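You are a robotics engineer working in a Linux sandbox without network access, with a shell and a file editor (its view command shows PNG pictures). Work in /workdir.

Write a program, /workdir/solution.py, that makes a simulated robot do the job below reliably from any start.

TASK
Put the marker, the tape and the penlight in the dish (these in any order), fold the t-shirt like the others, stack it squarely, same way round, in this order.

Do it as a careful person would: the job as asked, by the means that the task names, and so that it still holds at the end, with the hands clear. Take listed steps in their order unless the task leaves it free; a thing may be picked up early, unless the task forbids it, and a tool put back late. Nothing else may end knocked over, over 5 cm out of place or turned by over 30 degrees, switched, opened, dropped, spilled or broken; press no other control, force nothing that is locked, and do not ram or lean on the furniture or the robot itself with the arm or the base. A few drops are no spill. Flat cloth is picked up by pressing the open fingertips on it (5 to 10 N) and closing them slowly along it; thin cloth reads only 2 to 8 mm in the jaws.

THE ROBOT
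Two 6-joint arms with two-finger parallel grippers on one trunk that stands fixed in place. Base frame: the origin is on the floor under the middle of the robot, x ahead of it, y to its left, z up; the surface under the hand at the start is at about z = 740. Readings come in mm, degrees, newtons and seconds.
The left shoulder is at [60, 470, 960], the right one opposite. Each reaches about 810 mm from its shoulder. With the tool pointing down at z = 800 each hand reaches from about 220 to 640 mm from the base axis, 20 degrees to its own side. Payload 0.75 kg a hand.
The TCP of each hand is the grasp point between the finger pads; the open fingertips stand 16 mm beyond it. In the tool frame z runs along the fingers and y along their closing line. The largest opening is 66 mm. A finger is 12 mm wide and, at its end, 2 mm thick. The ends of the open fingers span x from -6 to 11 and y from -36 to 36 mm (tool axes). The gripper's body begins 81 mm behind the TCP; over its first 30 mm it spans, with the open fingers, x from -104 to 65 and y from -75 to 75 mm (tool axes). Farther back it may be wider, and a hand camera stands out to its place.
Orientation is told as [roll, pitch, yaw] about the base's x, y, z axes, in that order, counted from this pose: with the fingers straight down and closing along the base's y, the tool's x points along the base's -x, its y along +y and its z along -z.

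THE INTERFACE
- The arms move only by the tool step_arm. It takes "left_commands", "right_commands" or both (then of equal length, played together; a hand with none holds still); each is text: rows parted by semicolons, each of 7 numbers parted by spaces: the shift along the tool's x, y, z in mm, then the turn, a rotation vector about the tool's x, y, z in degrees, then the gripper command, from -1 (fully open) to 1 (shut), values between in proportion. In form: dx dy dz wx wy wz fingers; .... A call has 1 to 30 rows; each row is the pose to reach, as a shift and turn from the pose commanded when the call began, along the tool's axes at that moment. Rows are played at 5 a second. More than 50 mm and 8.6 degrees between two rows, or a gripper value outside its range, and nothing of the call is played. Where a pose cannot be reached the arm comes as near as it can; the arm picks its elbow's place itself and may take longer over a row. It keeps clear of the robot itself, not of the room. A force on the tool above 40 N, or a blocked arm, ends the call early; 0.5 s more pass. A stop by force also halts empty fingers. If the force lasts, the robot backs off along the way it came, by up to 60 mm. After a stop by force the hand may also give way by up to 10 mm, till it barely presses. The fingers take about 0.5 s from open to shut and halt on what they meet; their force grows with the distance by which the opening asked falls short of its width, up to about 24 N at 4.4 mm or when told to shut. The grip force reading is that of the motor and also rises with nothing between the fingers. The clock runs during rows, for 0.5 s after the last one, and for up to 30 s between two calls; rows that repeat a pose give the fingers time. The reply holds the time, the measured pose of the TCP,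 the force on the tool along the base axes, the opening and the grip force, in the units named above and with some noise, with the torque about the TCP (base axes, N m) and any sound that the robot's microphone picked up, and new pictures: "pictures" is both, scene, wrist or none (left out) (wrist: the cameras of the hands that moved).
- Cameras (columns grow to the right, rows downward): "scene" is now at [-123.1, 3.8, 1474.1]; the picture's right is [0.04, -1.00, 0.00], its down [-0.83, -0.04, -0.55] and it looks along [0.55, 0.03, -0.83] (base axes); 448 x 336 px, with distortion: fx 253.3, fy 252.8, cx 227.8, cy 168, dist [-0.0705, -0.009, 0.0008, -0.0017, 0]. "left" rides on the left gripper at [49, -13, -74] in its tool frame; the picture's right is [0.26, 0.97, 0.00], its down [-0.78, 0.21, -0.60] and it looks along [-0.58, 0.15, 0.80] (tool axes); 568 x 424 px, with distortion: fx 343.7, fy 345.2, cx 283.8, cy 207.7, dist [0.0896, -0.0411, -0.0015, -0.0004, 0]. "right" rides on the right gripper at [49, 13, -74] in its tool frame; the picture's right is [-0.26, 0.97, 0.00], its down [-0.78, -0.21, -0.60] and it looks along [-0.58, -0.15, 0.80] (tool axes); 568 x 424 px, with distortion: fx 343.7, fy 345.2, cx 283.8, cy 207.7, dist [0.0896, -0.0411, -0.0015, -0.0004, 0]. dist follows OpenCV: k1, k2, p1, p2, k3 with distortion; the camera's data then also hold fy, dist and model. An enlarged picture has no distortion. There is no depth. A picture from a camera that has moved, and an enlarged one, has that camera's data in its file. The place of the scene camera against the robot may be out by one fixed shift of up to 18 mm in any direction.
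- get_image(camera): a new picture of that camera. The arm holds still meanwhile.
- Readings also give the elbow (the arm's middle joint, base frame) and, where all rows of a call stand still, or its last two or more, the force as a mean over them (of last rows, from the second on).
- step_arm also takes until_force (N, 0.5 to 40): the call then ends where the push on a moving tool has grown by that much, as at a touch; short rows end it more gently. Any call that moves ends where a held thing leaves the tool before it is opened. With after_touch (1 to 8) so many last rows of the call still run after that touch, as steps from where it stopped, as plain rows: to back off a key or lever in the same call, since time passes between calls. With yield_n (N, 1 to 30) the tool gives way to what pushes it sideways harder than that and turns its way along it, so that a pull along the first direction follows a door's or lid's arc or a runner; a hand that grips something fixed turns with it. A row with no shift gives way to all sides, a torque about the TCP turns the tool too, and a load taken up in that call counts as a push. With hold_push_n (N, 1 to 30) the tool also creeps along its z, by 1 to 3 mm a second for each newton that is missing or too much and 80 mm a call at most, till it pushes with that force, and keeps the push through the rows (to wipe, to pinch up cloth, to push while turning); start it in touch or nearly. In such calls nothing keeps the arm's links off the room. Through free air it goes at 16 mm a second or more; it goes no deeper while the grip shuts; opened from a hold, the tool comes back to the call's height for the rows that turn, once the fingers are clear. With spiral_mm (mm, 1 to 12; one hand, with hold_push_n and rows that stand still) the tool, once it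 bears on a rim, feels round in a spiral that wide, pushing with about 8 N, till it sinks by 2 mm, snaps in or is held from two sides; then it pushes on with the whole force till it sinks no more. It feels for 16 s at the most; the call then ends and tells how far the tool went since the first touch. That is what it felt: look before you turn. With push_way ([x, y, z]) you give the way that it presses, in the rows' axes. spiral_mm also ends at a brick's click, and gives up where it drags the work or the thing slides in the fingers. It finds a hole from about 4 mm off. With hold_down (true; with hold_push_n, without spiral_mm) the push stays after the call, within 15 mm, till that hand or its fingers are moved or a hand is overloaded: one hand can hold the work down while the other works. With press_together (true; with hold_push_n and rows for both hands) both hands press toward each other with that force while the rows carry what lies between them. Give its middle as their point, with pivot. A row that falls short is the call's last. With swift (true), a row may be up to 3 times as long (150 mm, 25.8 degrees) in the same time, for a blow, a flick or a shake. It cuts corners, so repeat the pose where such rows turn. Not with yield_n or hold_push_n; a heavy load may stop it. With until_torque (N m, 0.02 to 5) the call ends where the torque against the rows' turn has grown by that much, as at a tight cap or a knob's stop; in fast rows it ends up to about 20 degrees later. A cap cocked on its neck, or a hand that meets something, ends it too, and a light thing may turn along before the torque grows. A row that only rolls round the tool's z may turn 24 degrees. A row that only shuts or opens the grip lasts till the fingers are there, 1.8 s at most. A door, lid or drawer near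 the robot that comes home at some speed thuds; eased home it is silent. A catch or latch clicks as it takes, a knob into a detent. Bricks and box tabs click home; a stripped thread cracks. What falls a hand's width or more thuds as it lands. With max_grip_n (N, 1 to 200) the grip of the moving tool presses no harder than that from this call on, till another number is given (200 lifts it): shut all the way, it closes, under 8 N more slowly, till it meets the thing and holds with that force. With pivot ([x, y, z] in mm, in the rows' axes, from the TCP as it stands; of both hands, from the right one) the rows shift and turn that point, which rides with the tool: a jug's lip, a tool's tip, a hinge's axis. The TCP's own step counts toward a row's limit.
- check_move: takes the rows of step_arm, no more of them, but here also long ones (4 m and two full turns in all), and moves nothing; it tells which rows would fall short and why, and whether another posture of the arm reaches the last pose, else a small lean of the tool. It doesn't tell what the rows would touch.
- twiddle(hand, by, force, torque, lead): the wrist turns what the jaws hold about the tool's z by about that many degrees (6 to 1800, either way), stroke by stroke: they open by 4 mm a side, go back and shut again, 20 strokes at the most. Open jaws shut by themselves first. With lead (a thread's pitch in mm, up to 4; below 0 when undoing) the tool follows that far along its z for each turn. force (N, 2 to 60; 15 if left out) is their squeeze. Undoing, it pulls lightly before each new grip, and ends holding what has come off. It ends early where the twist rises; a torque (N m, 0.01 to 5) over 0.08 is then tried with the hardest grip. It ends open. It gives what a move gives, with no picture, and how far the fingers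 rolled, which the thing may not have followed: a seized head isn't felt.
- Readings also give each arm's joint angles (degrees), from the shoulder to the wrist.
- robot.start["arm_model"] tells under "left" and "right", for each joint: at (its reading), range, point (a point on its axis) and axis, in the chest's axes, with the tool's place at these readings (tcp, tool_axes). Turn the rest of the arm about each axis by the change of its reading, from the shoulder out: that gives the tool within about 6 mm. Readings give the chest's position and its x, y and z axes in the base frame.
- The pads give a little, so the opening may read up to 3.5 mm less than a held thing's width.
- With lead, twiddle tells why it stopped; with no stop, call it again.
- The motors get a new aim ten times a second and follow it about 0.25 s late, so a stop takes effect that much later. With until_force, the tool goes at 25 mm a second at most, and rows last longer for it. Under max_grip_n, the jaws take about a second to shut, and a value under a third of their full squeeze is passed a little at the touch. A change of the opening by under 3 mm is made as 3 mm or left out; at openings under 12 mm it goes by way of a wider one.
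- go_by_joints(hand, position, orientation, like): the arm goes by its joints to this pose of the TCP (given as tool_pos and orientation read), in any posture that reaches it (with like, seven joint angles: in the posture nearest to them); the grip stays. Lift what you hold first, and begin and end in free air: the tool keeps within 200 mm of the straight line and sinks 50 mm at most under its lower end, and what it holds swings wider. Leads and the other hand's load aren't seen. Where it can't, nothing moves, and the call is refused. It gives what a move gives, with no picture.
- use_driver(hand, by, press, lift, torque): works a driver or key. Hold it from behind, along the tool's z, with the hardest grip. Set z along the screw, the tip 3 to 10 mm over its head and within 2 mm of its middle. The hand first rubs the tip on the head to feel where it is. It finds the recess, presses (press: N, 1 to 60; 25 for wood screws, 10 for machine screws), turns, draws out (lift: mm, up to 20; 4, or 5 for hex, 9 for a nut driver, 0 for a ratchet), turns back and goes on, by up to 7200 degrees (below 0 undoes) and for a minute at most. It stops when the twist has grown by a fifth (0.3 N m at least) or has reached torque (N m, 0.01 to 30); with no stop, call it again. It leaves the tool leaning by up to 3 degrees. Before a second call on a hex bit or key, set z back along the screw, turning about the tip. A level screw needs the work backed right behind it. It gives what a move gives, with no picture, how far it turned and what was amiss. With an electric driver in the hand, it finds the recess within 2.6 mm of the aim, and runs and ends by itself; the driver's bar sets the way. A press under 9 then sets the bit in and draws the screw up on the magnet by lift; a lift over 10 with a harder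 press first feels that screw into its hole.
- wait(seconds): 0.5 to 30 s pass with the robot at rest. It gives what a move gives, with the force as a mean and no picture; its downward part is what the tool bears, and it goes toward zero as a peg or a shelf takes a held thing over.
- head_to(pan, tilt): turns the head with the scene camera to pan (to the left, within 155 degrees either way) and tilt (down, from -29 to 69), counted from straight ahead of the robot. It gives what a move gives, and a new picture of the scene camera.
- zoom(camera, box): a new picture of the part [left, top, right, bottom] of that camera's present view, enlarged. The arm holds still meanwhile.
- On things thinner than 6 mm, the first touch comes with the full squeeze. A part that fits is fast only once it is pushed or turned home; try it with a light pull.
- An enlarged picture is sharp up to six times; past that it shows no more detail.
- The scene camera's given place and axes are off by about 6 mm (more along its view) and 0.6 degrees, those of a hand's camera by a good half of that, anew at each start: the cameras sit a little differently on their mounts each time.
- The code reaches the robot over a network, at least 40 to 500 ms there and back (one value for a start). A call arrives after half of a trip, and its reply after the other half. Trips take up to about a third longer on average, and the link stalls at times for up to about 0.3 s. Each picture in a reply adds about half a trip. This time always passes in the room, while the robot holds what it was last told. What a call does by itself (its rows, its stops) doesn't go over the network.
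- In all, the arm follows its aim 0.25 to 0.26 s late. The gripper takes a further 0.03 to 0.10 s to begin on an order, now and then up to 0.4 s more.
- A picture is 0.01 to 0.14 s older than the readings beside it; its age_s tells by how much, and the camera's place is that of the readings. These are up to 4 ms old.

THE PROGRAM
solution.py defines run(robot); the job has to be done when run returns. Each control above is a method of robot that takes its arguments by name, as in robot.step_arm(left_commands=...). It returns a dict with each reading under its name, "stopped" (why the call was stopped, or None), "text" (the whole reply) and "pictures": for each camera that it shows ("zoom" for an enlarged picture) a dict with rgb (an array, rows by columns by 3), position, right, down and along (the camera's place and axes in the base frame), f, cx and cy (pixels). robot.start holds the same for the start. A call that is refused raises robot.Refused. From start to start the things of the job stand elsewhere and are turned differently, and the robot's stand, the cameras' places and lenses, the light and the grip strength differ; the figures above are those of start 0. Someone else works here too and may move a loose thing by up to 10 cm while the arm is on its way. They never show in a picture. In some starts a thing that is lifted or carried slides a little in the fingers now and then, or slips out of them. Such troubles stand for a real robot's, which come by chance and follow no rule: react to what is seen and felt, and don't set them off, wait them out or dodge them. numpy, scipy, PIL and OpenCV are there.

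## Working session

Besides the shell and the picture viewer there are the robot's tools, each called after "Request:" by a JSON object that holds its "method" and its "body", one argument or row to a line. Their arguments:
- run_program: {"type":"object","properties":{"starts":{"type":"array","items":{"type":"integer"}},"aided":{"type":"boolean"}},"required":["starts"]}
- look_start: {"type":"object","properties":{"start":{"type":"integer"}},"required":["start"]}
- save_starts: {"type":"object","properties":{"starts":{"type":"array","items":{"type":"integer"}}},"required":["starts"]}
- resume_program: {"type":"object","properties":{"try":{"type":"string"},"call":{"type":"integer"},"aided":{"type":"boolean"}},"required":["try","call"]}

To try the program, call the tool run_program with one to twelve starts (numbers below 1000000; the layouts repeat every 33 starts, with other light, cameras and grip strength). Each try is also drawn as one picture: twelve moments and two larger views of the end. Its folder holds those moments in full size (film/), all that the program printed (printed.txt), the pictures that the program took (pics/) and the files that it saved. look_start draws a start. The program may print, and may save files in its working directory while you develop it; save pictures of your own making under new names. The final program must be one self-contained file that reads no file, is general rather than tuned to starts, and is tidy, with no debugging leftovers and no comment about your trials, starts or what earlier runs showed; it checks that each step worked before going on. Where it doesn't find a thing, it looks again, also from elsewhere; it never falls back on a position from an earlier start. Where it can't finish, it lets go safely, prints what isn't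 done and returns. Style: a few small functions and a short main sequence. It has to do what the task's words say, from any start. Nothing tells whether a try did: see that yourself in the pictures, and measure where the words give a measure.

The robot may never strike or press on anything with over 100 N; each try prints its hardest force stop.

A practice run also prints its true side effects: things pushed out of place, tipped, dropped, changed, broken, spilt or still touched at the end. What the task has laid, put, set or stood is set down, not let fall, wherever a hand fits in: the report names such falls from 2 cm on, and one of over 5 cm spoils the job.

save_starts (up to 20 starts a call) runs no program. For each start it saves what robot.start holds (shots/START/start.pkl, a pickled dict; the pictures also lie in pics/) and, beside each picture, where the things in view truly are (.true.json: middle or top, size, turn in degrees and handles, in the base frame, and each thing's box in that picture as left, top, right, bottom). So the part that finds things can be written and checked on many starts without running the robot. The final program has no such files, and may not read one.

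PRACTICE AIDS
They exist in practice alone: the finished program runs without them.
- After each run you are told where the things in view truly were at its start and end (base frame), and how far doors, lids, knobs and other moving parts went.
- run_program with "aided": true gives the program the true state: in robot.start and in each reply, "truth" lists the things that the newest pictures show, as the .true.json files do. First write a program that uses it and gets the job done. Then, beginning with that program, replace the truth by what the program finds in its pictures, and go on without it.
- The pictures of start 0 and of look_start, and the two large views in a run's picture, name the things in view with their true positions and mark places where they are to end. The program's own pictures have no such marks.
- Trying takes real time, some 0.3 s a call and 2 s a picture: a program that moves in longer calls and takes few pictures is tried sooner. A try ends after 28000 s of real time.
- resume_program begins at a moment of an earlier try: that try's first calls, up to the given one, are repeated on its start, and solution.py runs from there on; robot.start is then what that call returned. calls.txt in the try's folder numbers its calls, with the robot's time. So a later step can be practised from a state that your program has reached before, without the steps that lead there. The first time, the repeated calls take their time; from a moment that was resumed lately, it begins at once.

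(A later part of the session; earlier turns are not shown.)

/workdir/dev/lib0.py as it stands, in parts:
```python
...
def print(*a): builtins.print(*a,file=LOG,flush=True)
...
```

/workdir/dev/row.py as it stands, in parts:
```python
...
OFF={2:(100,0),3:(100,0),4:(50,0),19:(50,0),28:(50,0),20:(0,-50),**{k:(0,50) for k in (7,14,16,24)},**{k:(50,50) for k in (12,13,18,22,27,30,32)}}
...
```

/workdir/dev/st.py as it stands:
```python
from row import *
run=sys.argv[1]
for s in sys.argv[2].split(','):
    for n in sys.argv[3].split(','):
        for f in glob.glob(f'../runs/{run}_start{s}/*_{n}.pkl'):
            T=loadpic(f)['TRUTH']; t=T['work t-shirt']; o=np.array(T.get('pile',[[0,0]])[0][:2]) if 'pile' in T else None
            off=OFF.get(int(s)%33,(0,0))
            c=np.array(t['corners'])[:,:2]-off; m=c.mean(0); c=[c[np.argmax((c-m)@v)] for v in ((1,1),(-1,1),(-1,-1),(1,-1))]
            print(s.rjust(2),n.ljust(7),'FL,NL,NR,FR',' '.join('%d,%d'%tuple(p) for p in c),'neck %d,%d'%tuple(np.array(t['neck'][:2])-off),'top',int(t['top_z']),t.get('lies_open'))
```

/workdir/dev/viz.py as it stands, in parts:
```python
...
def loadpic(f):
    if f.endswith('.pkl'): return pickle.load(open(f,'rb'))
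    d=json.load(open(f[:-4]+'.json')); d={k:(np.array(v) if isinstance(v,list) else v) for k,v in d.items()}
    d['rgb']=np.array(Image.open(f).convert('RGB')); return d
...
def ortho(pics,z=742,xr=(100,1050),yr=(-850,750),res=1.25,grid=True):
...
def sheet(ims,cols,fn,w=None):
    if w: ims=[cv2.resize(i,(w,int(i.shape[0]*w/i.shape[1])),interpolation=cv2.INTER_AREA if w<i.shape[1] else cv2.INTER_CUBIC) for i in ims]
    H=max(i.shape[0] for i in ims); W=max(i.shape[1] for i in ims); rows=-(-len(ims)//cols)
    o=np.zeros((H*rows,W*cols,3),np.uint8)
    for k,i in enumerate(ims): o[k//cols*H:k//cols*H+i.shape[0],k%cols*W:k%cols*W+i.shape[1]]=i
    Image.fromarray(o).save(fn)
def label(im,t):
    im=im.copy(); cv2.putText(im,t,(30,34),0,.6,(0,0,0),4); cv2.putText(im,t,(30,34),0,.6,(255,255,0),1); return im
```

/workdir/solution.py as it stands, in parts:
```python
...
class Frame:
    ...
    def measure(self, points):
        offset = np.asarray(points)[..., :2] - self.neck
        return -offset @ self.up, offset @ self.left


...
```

View /workdir/dev/out/b.png

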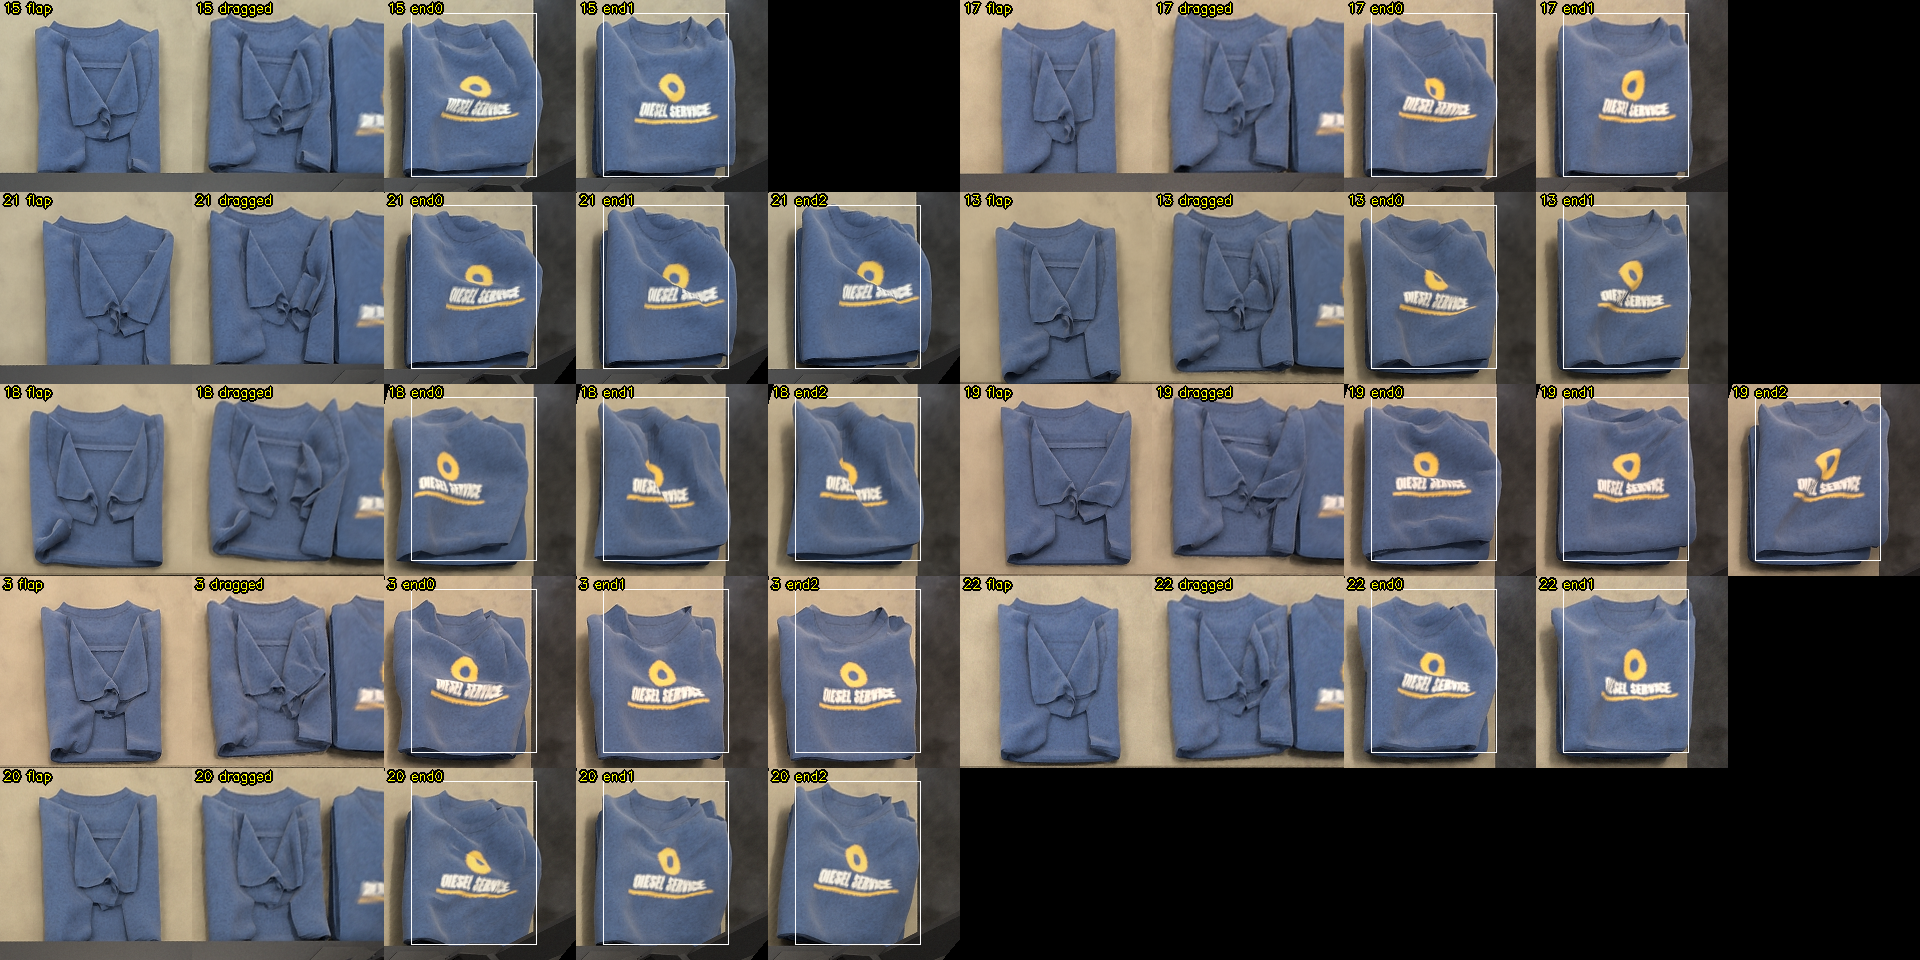

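```bash
cd /workdir/dev; python3 row.py 020 22,21,18,3 dragged,rawturn1,rawturn2,rawturn3,end0,end1 6 300; grep -E "calib|pile |neck|way|half|dragged|flap" ../runs/020_start3/log.txt | cut -c1-150; python3 st.py 020 15,17,21,13,3,22,20 flap,dragged
```

```text
[  19] calib [  4.8  -8.3 -22.6   0.    0.1   0.2] [[0.0, 5.0], [-0.0, -0.0], [8.0, -6.0], [-1.0, -1.0], [4.0, -1.0], [-0.0, 2.0], [-4.0, -0.0], [-1.0
[  30] pile top 774.7807666973614
[  34] pile [ 655. -585.] -0.1 [351. 276. 775.]
[ 504]  neck [686. -72.] 19 430 [681.0, -69.0, 742.0]
[ 517]  neck [683. -71.] 15 452.79551934871483 [677.0, -69.0, 742.0]
[ 530]  neck [658. -70.] -9 472.1474792342539 [652.0, -68.0, 742.0]
[ 635] half {'own': [[562, -310, 764], [580, 163, 763], [525, 277, 747], [533, -413, 745]], 'nec': [651.0, -68.0, 742.0], 'top': 765.0, 'cor': [[516, 
[ 950]  fold 489 turned 2.9 neck [653. -67.] [649.0, -66.0, 742.0]
[ 950] flap {'own': [[568, -192, 758], [575, 35, 761], [442, -18, 768], [450, -177, 784]], 'nec': [649.0, -66.0, 742.0], 'top': 792.0, 'cor': [[632, 6
[1061]  way [  10. -233.]
[1107]  fold 285 turned 2.3 neck [ 663. -300.] [655.0, -279.0, 742.0]
[1124]  fold 258 turned 2.3 neck [ 663. -300.] [655.0, -307.0, 742.0]
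[1159] dragged {'own': [[579, -425, 756], [589, -197, 760], [456, -247, 768], [474, -414, 774]], 'nec': [660.0, -301.0, 742.0], 'top': 791.0, 'cor': [
15 flap    FL,NL,NR,FR 542,69 205,61 197,-215 540,-209 neck 554,-51 top 789 0.28
15 dragged FL,NL,NR,FR 562,-183 223,-175 213,-450 550,-448 neck 567,-304 top 785 0.29
17 flap    FL,NL,NR,FR 543,51 188,50 195,-204 541,-204 neck 550,-59 top 791 0.28
17 dragged FL,NL,NR,FR 571,-197 213,-184 221,-446 554,-450 neck 572,-306 top 791 0.28
21 flap    FL,NL,NR,FR 539,50 187,44 186,-234 530,-222 neck 548,-64 top 784 0.3
21 dragged FL,NL,NR,FR 562,-183 207,-185 208,-450 552,-440 neck 568,-297 top 795 0.28
13 flap    FL,NL,NR,FR 522,66 175,44 185,-214 527,-205 neck 536,-52 top 793 0.29
13 dragged FL,NL,NR,FR 555,-191 205,-193 207,-452 545,-450 neck 561,-309 top 791 0.29
 3 flap    FL,NL,NR,FR 532,63 187,39 192,-212 539,-212 neck 549,-66 top 792 0.29
 3 dragged FL,NL,NR,FR 547,-171 200,-196 214,-449 547,-446 neck 560,-301 top 791 0.28
22 flap    FL,NL,NR,FR 543,62 193,52 188,-212 540,-214 neck 554,-57 top 791 0.29
22 dragged FL,NL,NR,FR 551,-176 199,-195 209,-448 547,-450 neck 561,-295 top 791 0.29
20 flap    FL,NL,NR,FR 540,62 193,51 199,-208 547,-205 neck 556,-64 top 787 0.28
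20 dragged FL,NL,NR,FR 544,-160 194,-175 217,-444 545,-430 neck 557,-287 top 785 0.28
```

View /workdir/dev/out/b.png

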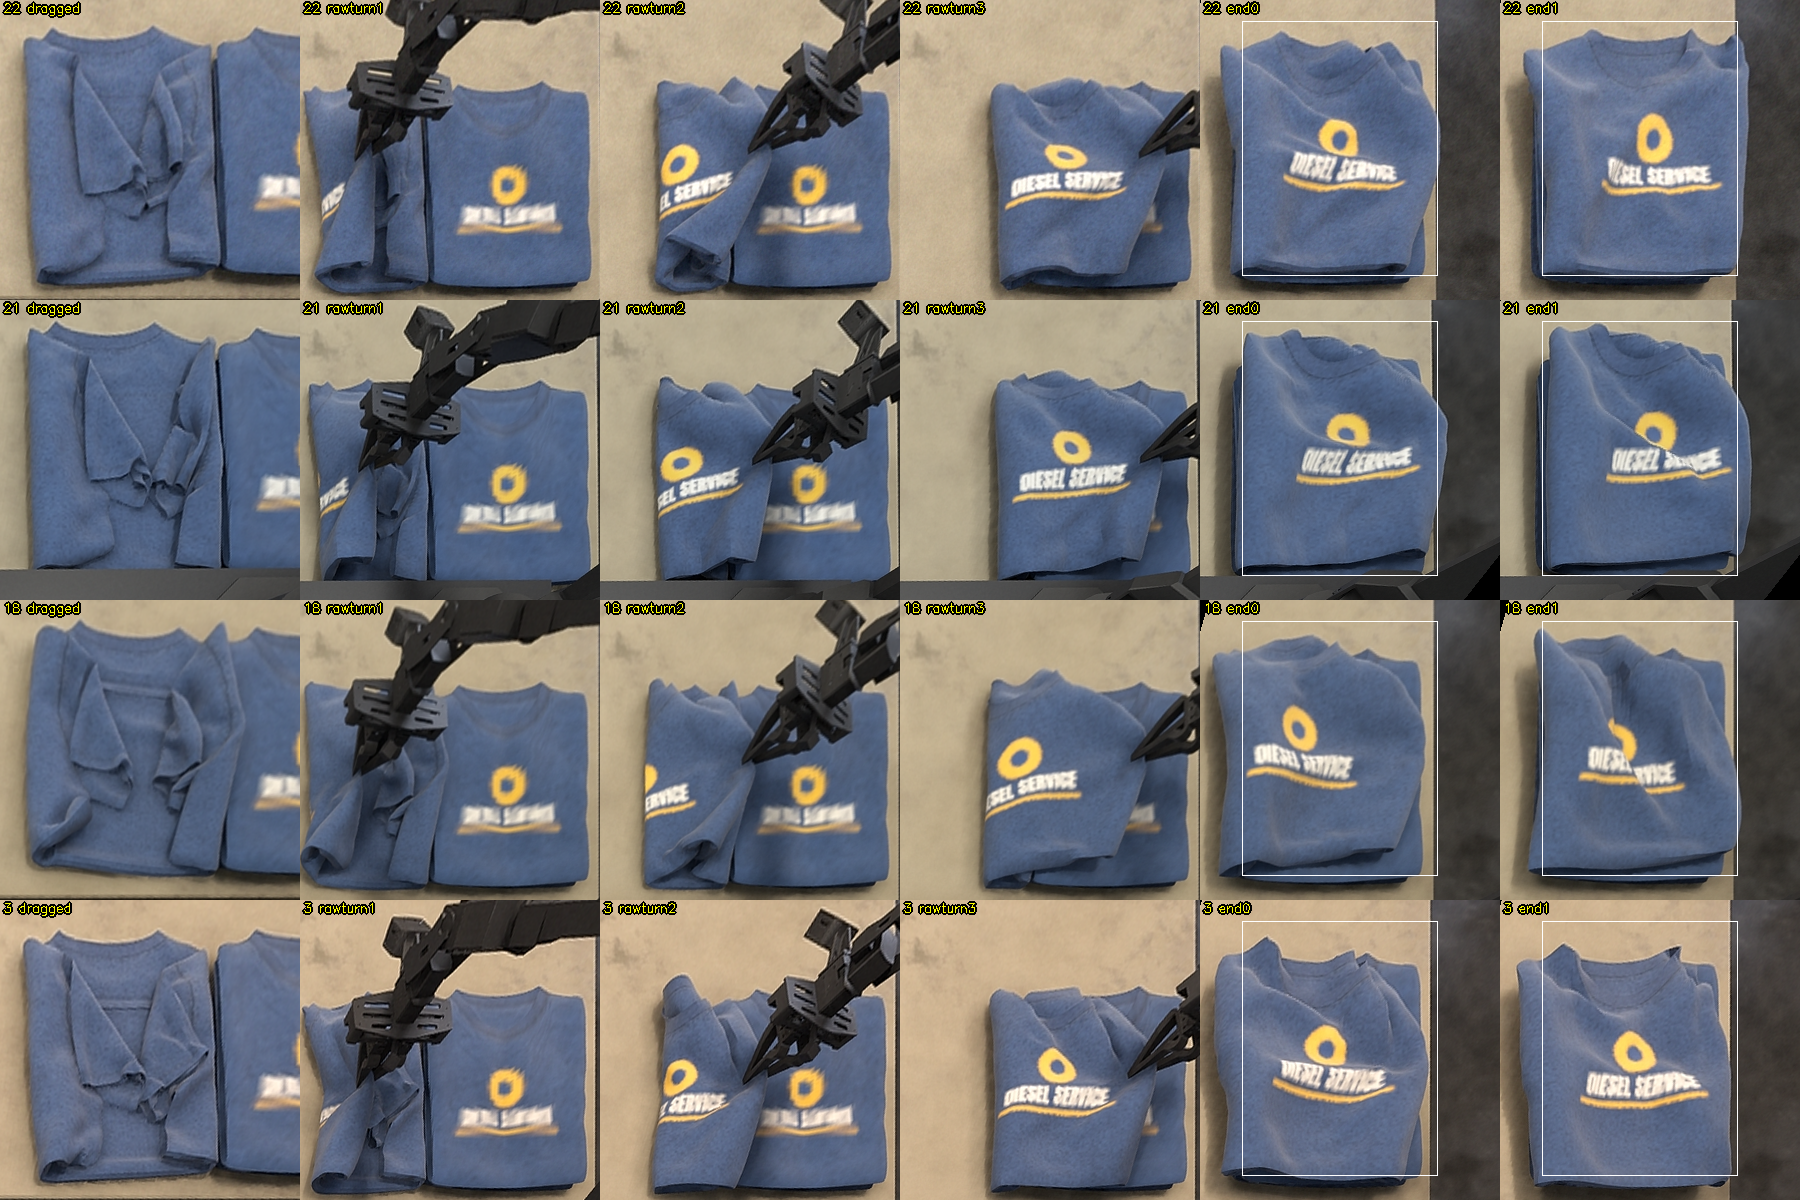

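```bash
cd /workdir/dev; cat > wv.py <<'E'
# wrist views as plan pictures with the detected outlines: wv.py RUN starts rounds cols
from row import *
import os,re
src=open('/workdir/solution.py').read(); cwd=os.getcwd(); os.chdir('/tmp/mock'); G={}; exec(src,G); os.chdir(cwd)
run=sys.argv[1]; ims=[]; w=int(sys.argv[5]) if len(sys.argv)>5 else 400
for s in sys.argv[2].split(','):
    d=f'../runs/{run}_start{s}/'; l=[l for l in open(d+'log.txt') if '] pile [' in l][0]
    v=[float(x) for x in re.findall(r'-?\d+\.?\d*',l[7:])]; pile=G['Pile'](G['Frame'](v[:2],v[2]),*v[3:6]); ox,oy=OFF.get(int(s)%33,(0,0))
    W={-1:sorted(glob.glob(d+'*wpile0.pkl')),1:sorted(glob.glob(d+'*wpile1.pkl'))}
    for r in map(int,sys.argv[3].split(',')):
        if r>=len(W[1])-1: ims.append(np.zeros((w,w,3),np.uint8)); continue
        r=r%(len(W[1])-1); out=np.zeros((w,w,3),np.uint8); res=440/w
        for side in (-1,1):
            b,c=loadpic(W[side][0]),loadpic(W[side][r+1]); under,over=G['outlines_on_pile'](b,c,pile,side)
            sh=under[0]-G['largest_patch'](b,G['tint'](b)<0.78,pile.top-8)[0]
            im=ortho([c],z=pile.top+17,xr=(160+ox-sh[0],600+ox-sh[0]),yr=(-805+oy-sh[1],-365+oy-sh[1]),res=res,grid=False)[:w,:w].copy()
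            im=np.clip(im*(130/np.median(im[im[...,2]>im[...,0]*1.3][:,2])),0,255).astype(np.uint8)
            for o,col in ((under,(255,0,0)),(over,(0,255,0))):
                cv2.polylines(im,[np.int32(np.c_[(-365+oy-o[:,1])/res,(600+ox-o[:,0])/res])],True,col,1)
            sl=slice(0,w//2) if side>0 else slice(w//2,w); out[:,sl]=im[:,sl]
        ims.append(label(out,f'{s} r{r}'))
sheet(ims,int(sys.argv[4]),'out/b.png')
E
python3 wv.py 020 21,18,20,19 0,1,2 6 320
```

```text
(no output)
```

View /workdir/dev/out/b.png

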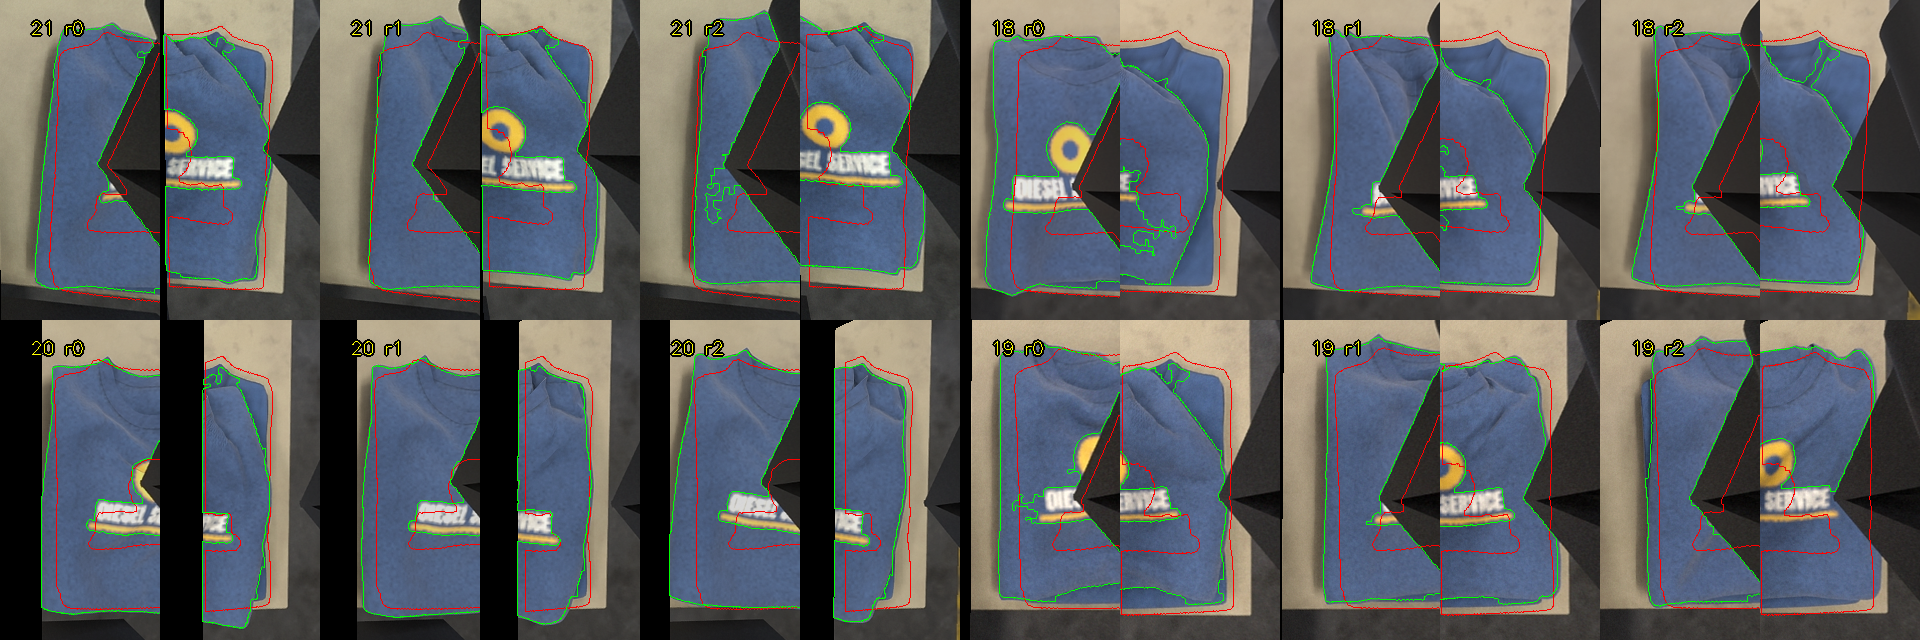

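```bash
cd /workdir/dev; grep -B4 -A3 "passed its limit" ../runs/020_start18/log.txt ../runs/020_start20/log.txt | cut -d/ -f4 | sed 's/(the readings.*measured one//; s/  */ /g' | cut -c1-200; grep -h "  down " ../runs/0{18,19,20}*/log.txt | python3 -c "
import sys,re,numpy as np
v=np.array([[float(x) for x in re.findall(r'-?\d+\.\d*',l[7:])] for l in sys.stdin]); print(len(v), np.percentile(np.linalg.norm(v[:,:2],axis=1),[50,80,90,97]), np.percentile(v[:,4],[5,50,80,90,95]))"
python3 - <<'E'
from row import *
import os,re
src=open('/workdir/solution.py').read(); cwd=os.getcwd(); os.chdir('/tmp/mock'); G={}; exec(src,G); os.chdir(cwd)
for d in sorted(glob.glob('../runs/019*')+glob.glob('../runs/020*')):
    f=glob.glob(d+'/*dragged.pkl')
    if not f: continue
    s=int(d.split('start')[1]); l=[l for l in open(d+'/log.txt') if '] pile [' in l][0]; v=[float(x) for x in re.findall(r'-?\d+\.?\d*',l[7:])]; fr=G['Frame'](v[:2],v[2]); ox,oy=OFF.get(s,(0,0))
    p=loadpic(f[0]); o=G['on_plane'](p,G['coloured'](p,'cloth')[0],745); c=G['corners_of'](o,fr,1)[1]
    t=np.array(p['TRUTH']['work t-shirt']['corners'])[:,:2]-(ox,oy); t=np.array([t[np.argmax(t@u)] for u in ((1,1),(-1,1))])
    e=np.array(loadpic(glob.glob(d+'/*end0.pkl')[0])['TRUTH']['work t-shirt']['corners'])[:,:2]-(ox,oy); e=np.array([e[np.argmax(e@u)] for u in ((1,-1),(-1,-1))])
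    print(d[8:],'neck x',v[0]-ox,'corner d',round(fr.measure(c)[0]),'true FL,NL x',t[:,0],'after FR,NR',e.tolist())
E
```

```text
log.txt-[ 189] jaws [-0.2 -0.1 -0. ]
log.txt-[ 196] down [1.2 0.4] [-0.6 -1.4 7.3]
log.txt-[ 213] likeness 2672 0.98
log.txt-[ 213] lifted True 51.2
log.txt:[ 232] STOP 112.4 stopped in row 3 (left hand): the force on the tool passed its limit at 40 N 3 [] {'left': (array([391., 437., 739.]), array([ 8., -14., 17.]))}
log.txt-[ 232] set [398. 434.] -6 [ 1.1 -10.7 9.5] 51.2
log.txt-[ 242] pick right marker [ 337. -315.] 159 (array([ 337., -315.]), 159, 20) {'centre': [337.0, -314.0, 751.0], 'yaw': -22.0}
log.txt-[ 249] jaws [-0.9 -2.3 0. ]
--
log.txt-[ 317] shirt [ 724. -104.] 9.3 505 76
log.txt-[ 342] press {'left': ([-0.4, -1.7, 6.0], 14.4), 'right': ([0.9, 0.9, 4.8], 26.4)}
log.txt-[ 399] freed {'own': [[271, -338, 742], [249, 113, 742], [569, 230, 747], [679, -448, 744]], 'nec': [723.0, -109.0, 742.0], 'top': 784.0, 'cor': [[560, 239, 745], [249, 113, 742], [271, -338, 
log.txt-[ 399] hem 67 {'left': array([269., 88., 740.]), 'right': array([ 279., -306., 740.])} [[18, 2, 0, 105, 0, 72, -71], [18, 2, 0, 103, 0, 75, -71]]
log.txt:[ 413] STOP 165.5 stopped in row 4 (right hand): the force on the tool passed its limit at 40 N 4 [] {'left': (array([269., 89., 734.]), array([ 2., -3., 8.])), 'right': (array([ 275., -304., 
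log.txt-[ 413] press {'left': ([1.9, -1.0, 4.4], -0.1), 'right': ([-1.3, -0.4, 3.7], 4.5)}
log.txt-[ 440] pinch {'left': 2.9, 'right': 3.4} t 167.8
log.txt-[ 485] neck [ 600. -116.] 29 430 [587.0, -115.0, 742.0]
196 [1.35406674 3.59026461 5.11173535 7.56668844] [-1.7  0.2  1.8  4.6  8.4]
019_start0 neck x 562.0 corner d 5 true FL,NL x [552. 212.] after FR,NR [[525.0, -649.0], [198.0, -675.0]]
019_start1 neck x 559.0 corner d 9 true FL,NL x [550. 209.] after FR,NR [[530.0, -638.0], [208.0, -683.0]]
019_start10 neck x 561.0 corner d 9 true FL,NL x [550. 206.] after FR,NR [[551.0, -685.0], [222.0, -699.0]]
019_start11 neck x 561.0 corner d 1 true FL,NL x [563. 222.] after FR,NR [[542.0, -699.0], [219.0, -628.0]]
019_start12 neck x 562.0 corner d 1 true FL,NL x [550. 225.] after FR,NR [[522.0, -679.0], [198.0, -644.0]]
019_start2 neck x 558.0 corner d 7 true FL,NL x [544. 206.] after FR,NR [[522.0, -646.0], [213.0, -673.0]]
019_start5 neck x 565.0 corner d -9 true FL,NL x [570. 239.] after FR,NR [[535.0, -650.0], [229.0, -689.0]]
019_start7 neck x 559.0 corner d 7 true FL,NL x [549. 209.] after FR,NR [[497.0, -675.0], [181.0, -634.0]]
019_start8 neck x 559.0 corner d -4 true FL,NL x [563. 228.] after FR,NR [[516.0, -672.0], [199.0, -670.0]]
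019_start9 neck x 562.0 corner d 12 true FL,NL x [551. 209.] after FR,NR [[524.0, -648.0], [207.0, -672.0]]
020_start13 neck x 558.0 corner d -4 true FL,NL x [555. 205.] after FR,NR [[547.0, -652.0], [216.0, -701.0]]
020_start15 neck x 562.0 corner d 2 true FL,NL x [562. 223.] after FR,NR [[540.0, -676.0], [227.0, -707.0]]
020_start17 neck x 561.0 corner d -11 true FL,NL x [571. 213.] after FR,NR [[544.0, -633.0], [211.0, -702.0]]
020_start18 neck x 559.0 corner d -9 true FL,NL x [558. 229.] after FR,NR [[470.0, -649.0], [229.0, -657.0]]
020_start19 neck x 564.0 corner d -9 true FL,NL x [570. 223.] after FR,NR [[536.0, -627.0], [232.0, -693.0]]
020_start20 neck x 559.0 corner d 16 true FL,NL x [544. 194.] after FR,NR [[521.0, -672.0], [188.0, -688.0]]
020_start21 neck x 562.0 corner d -7 true FL,NL x [562. 207.] after FR,NR [[533.0, -640.0], [225.0, -707.0]]
020_start22 neck x 561.0 corner d 7 true FL,NL x [551. 199.] after FR,NR [[532.0, -674.0], [205.0, -679.0]]
020_start3 neck x 555.0 corner d 6 true FL,NL x [547. 200.] after FR,NR [[519.0, -639.0], [191.0, -680.0]]
```

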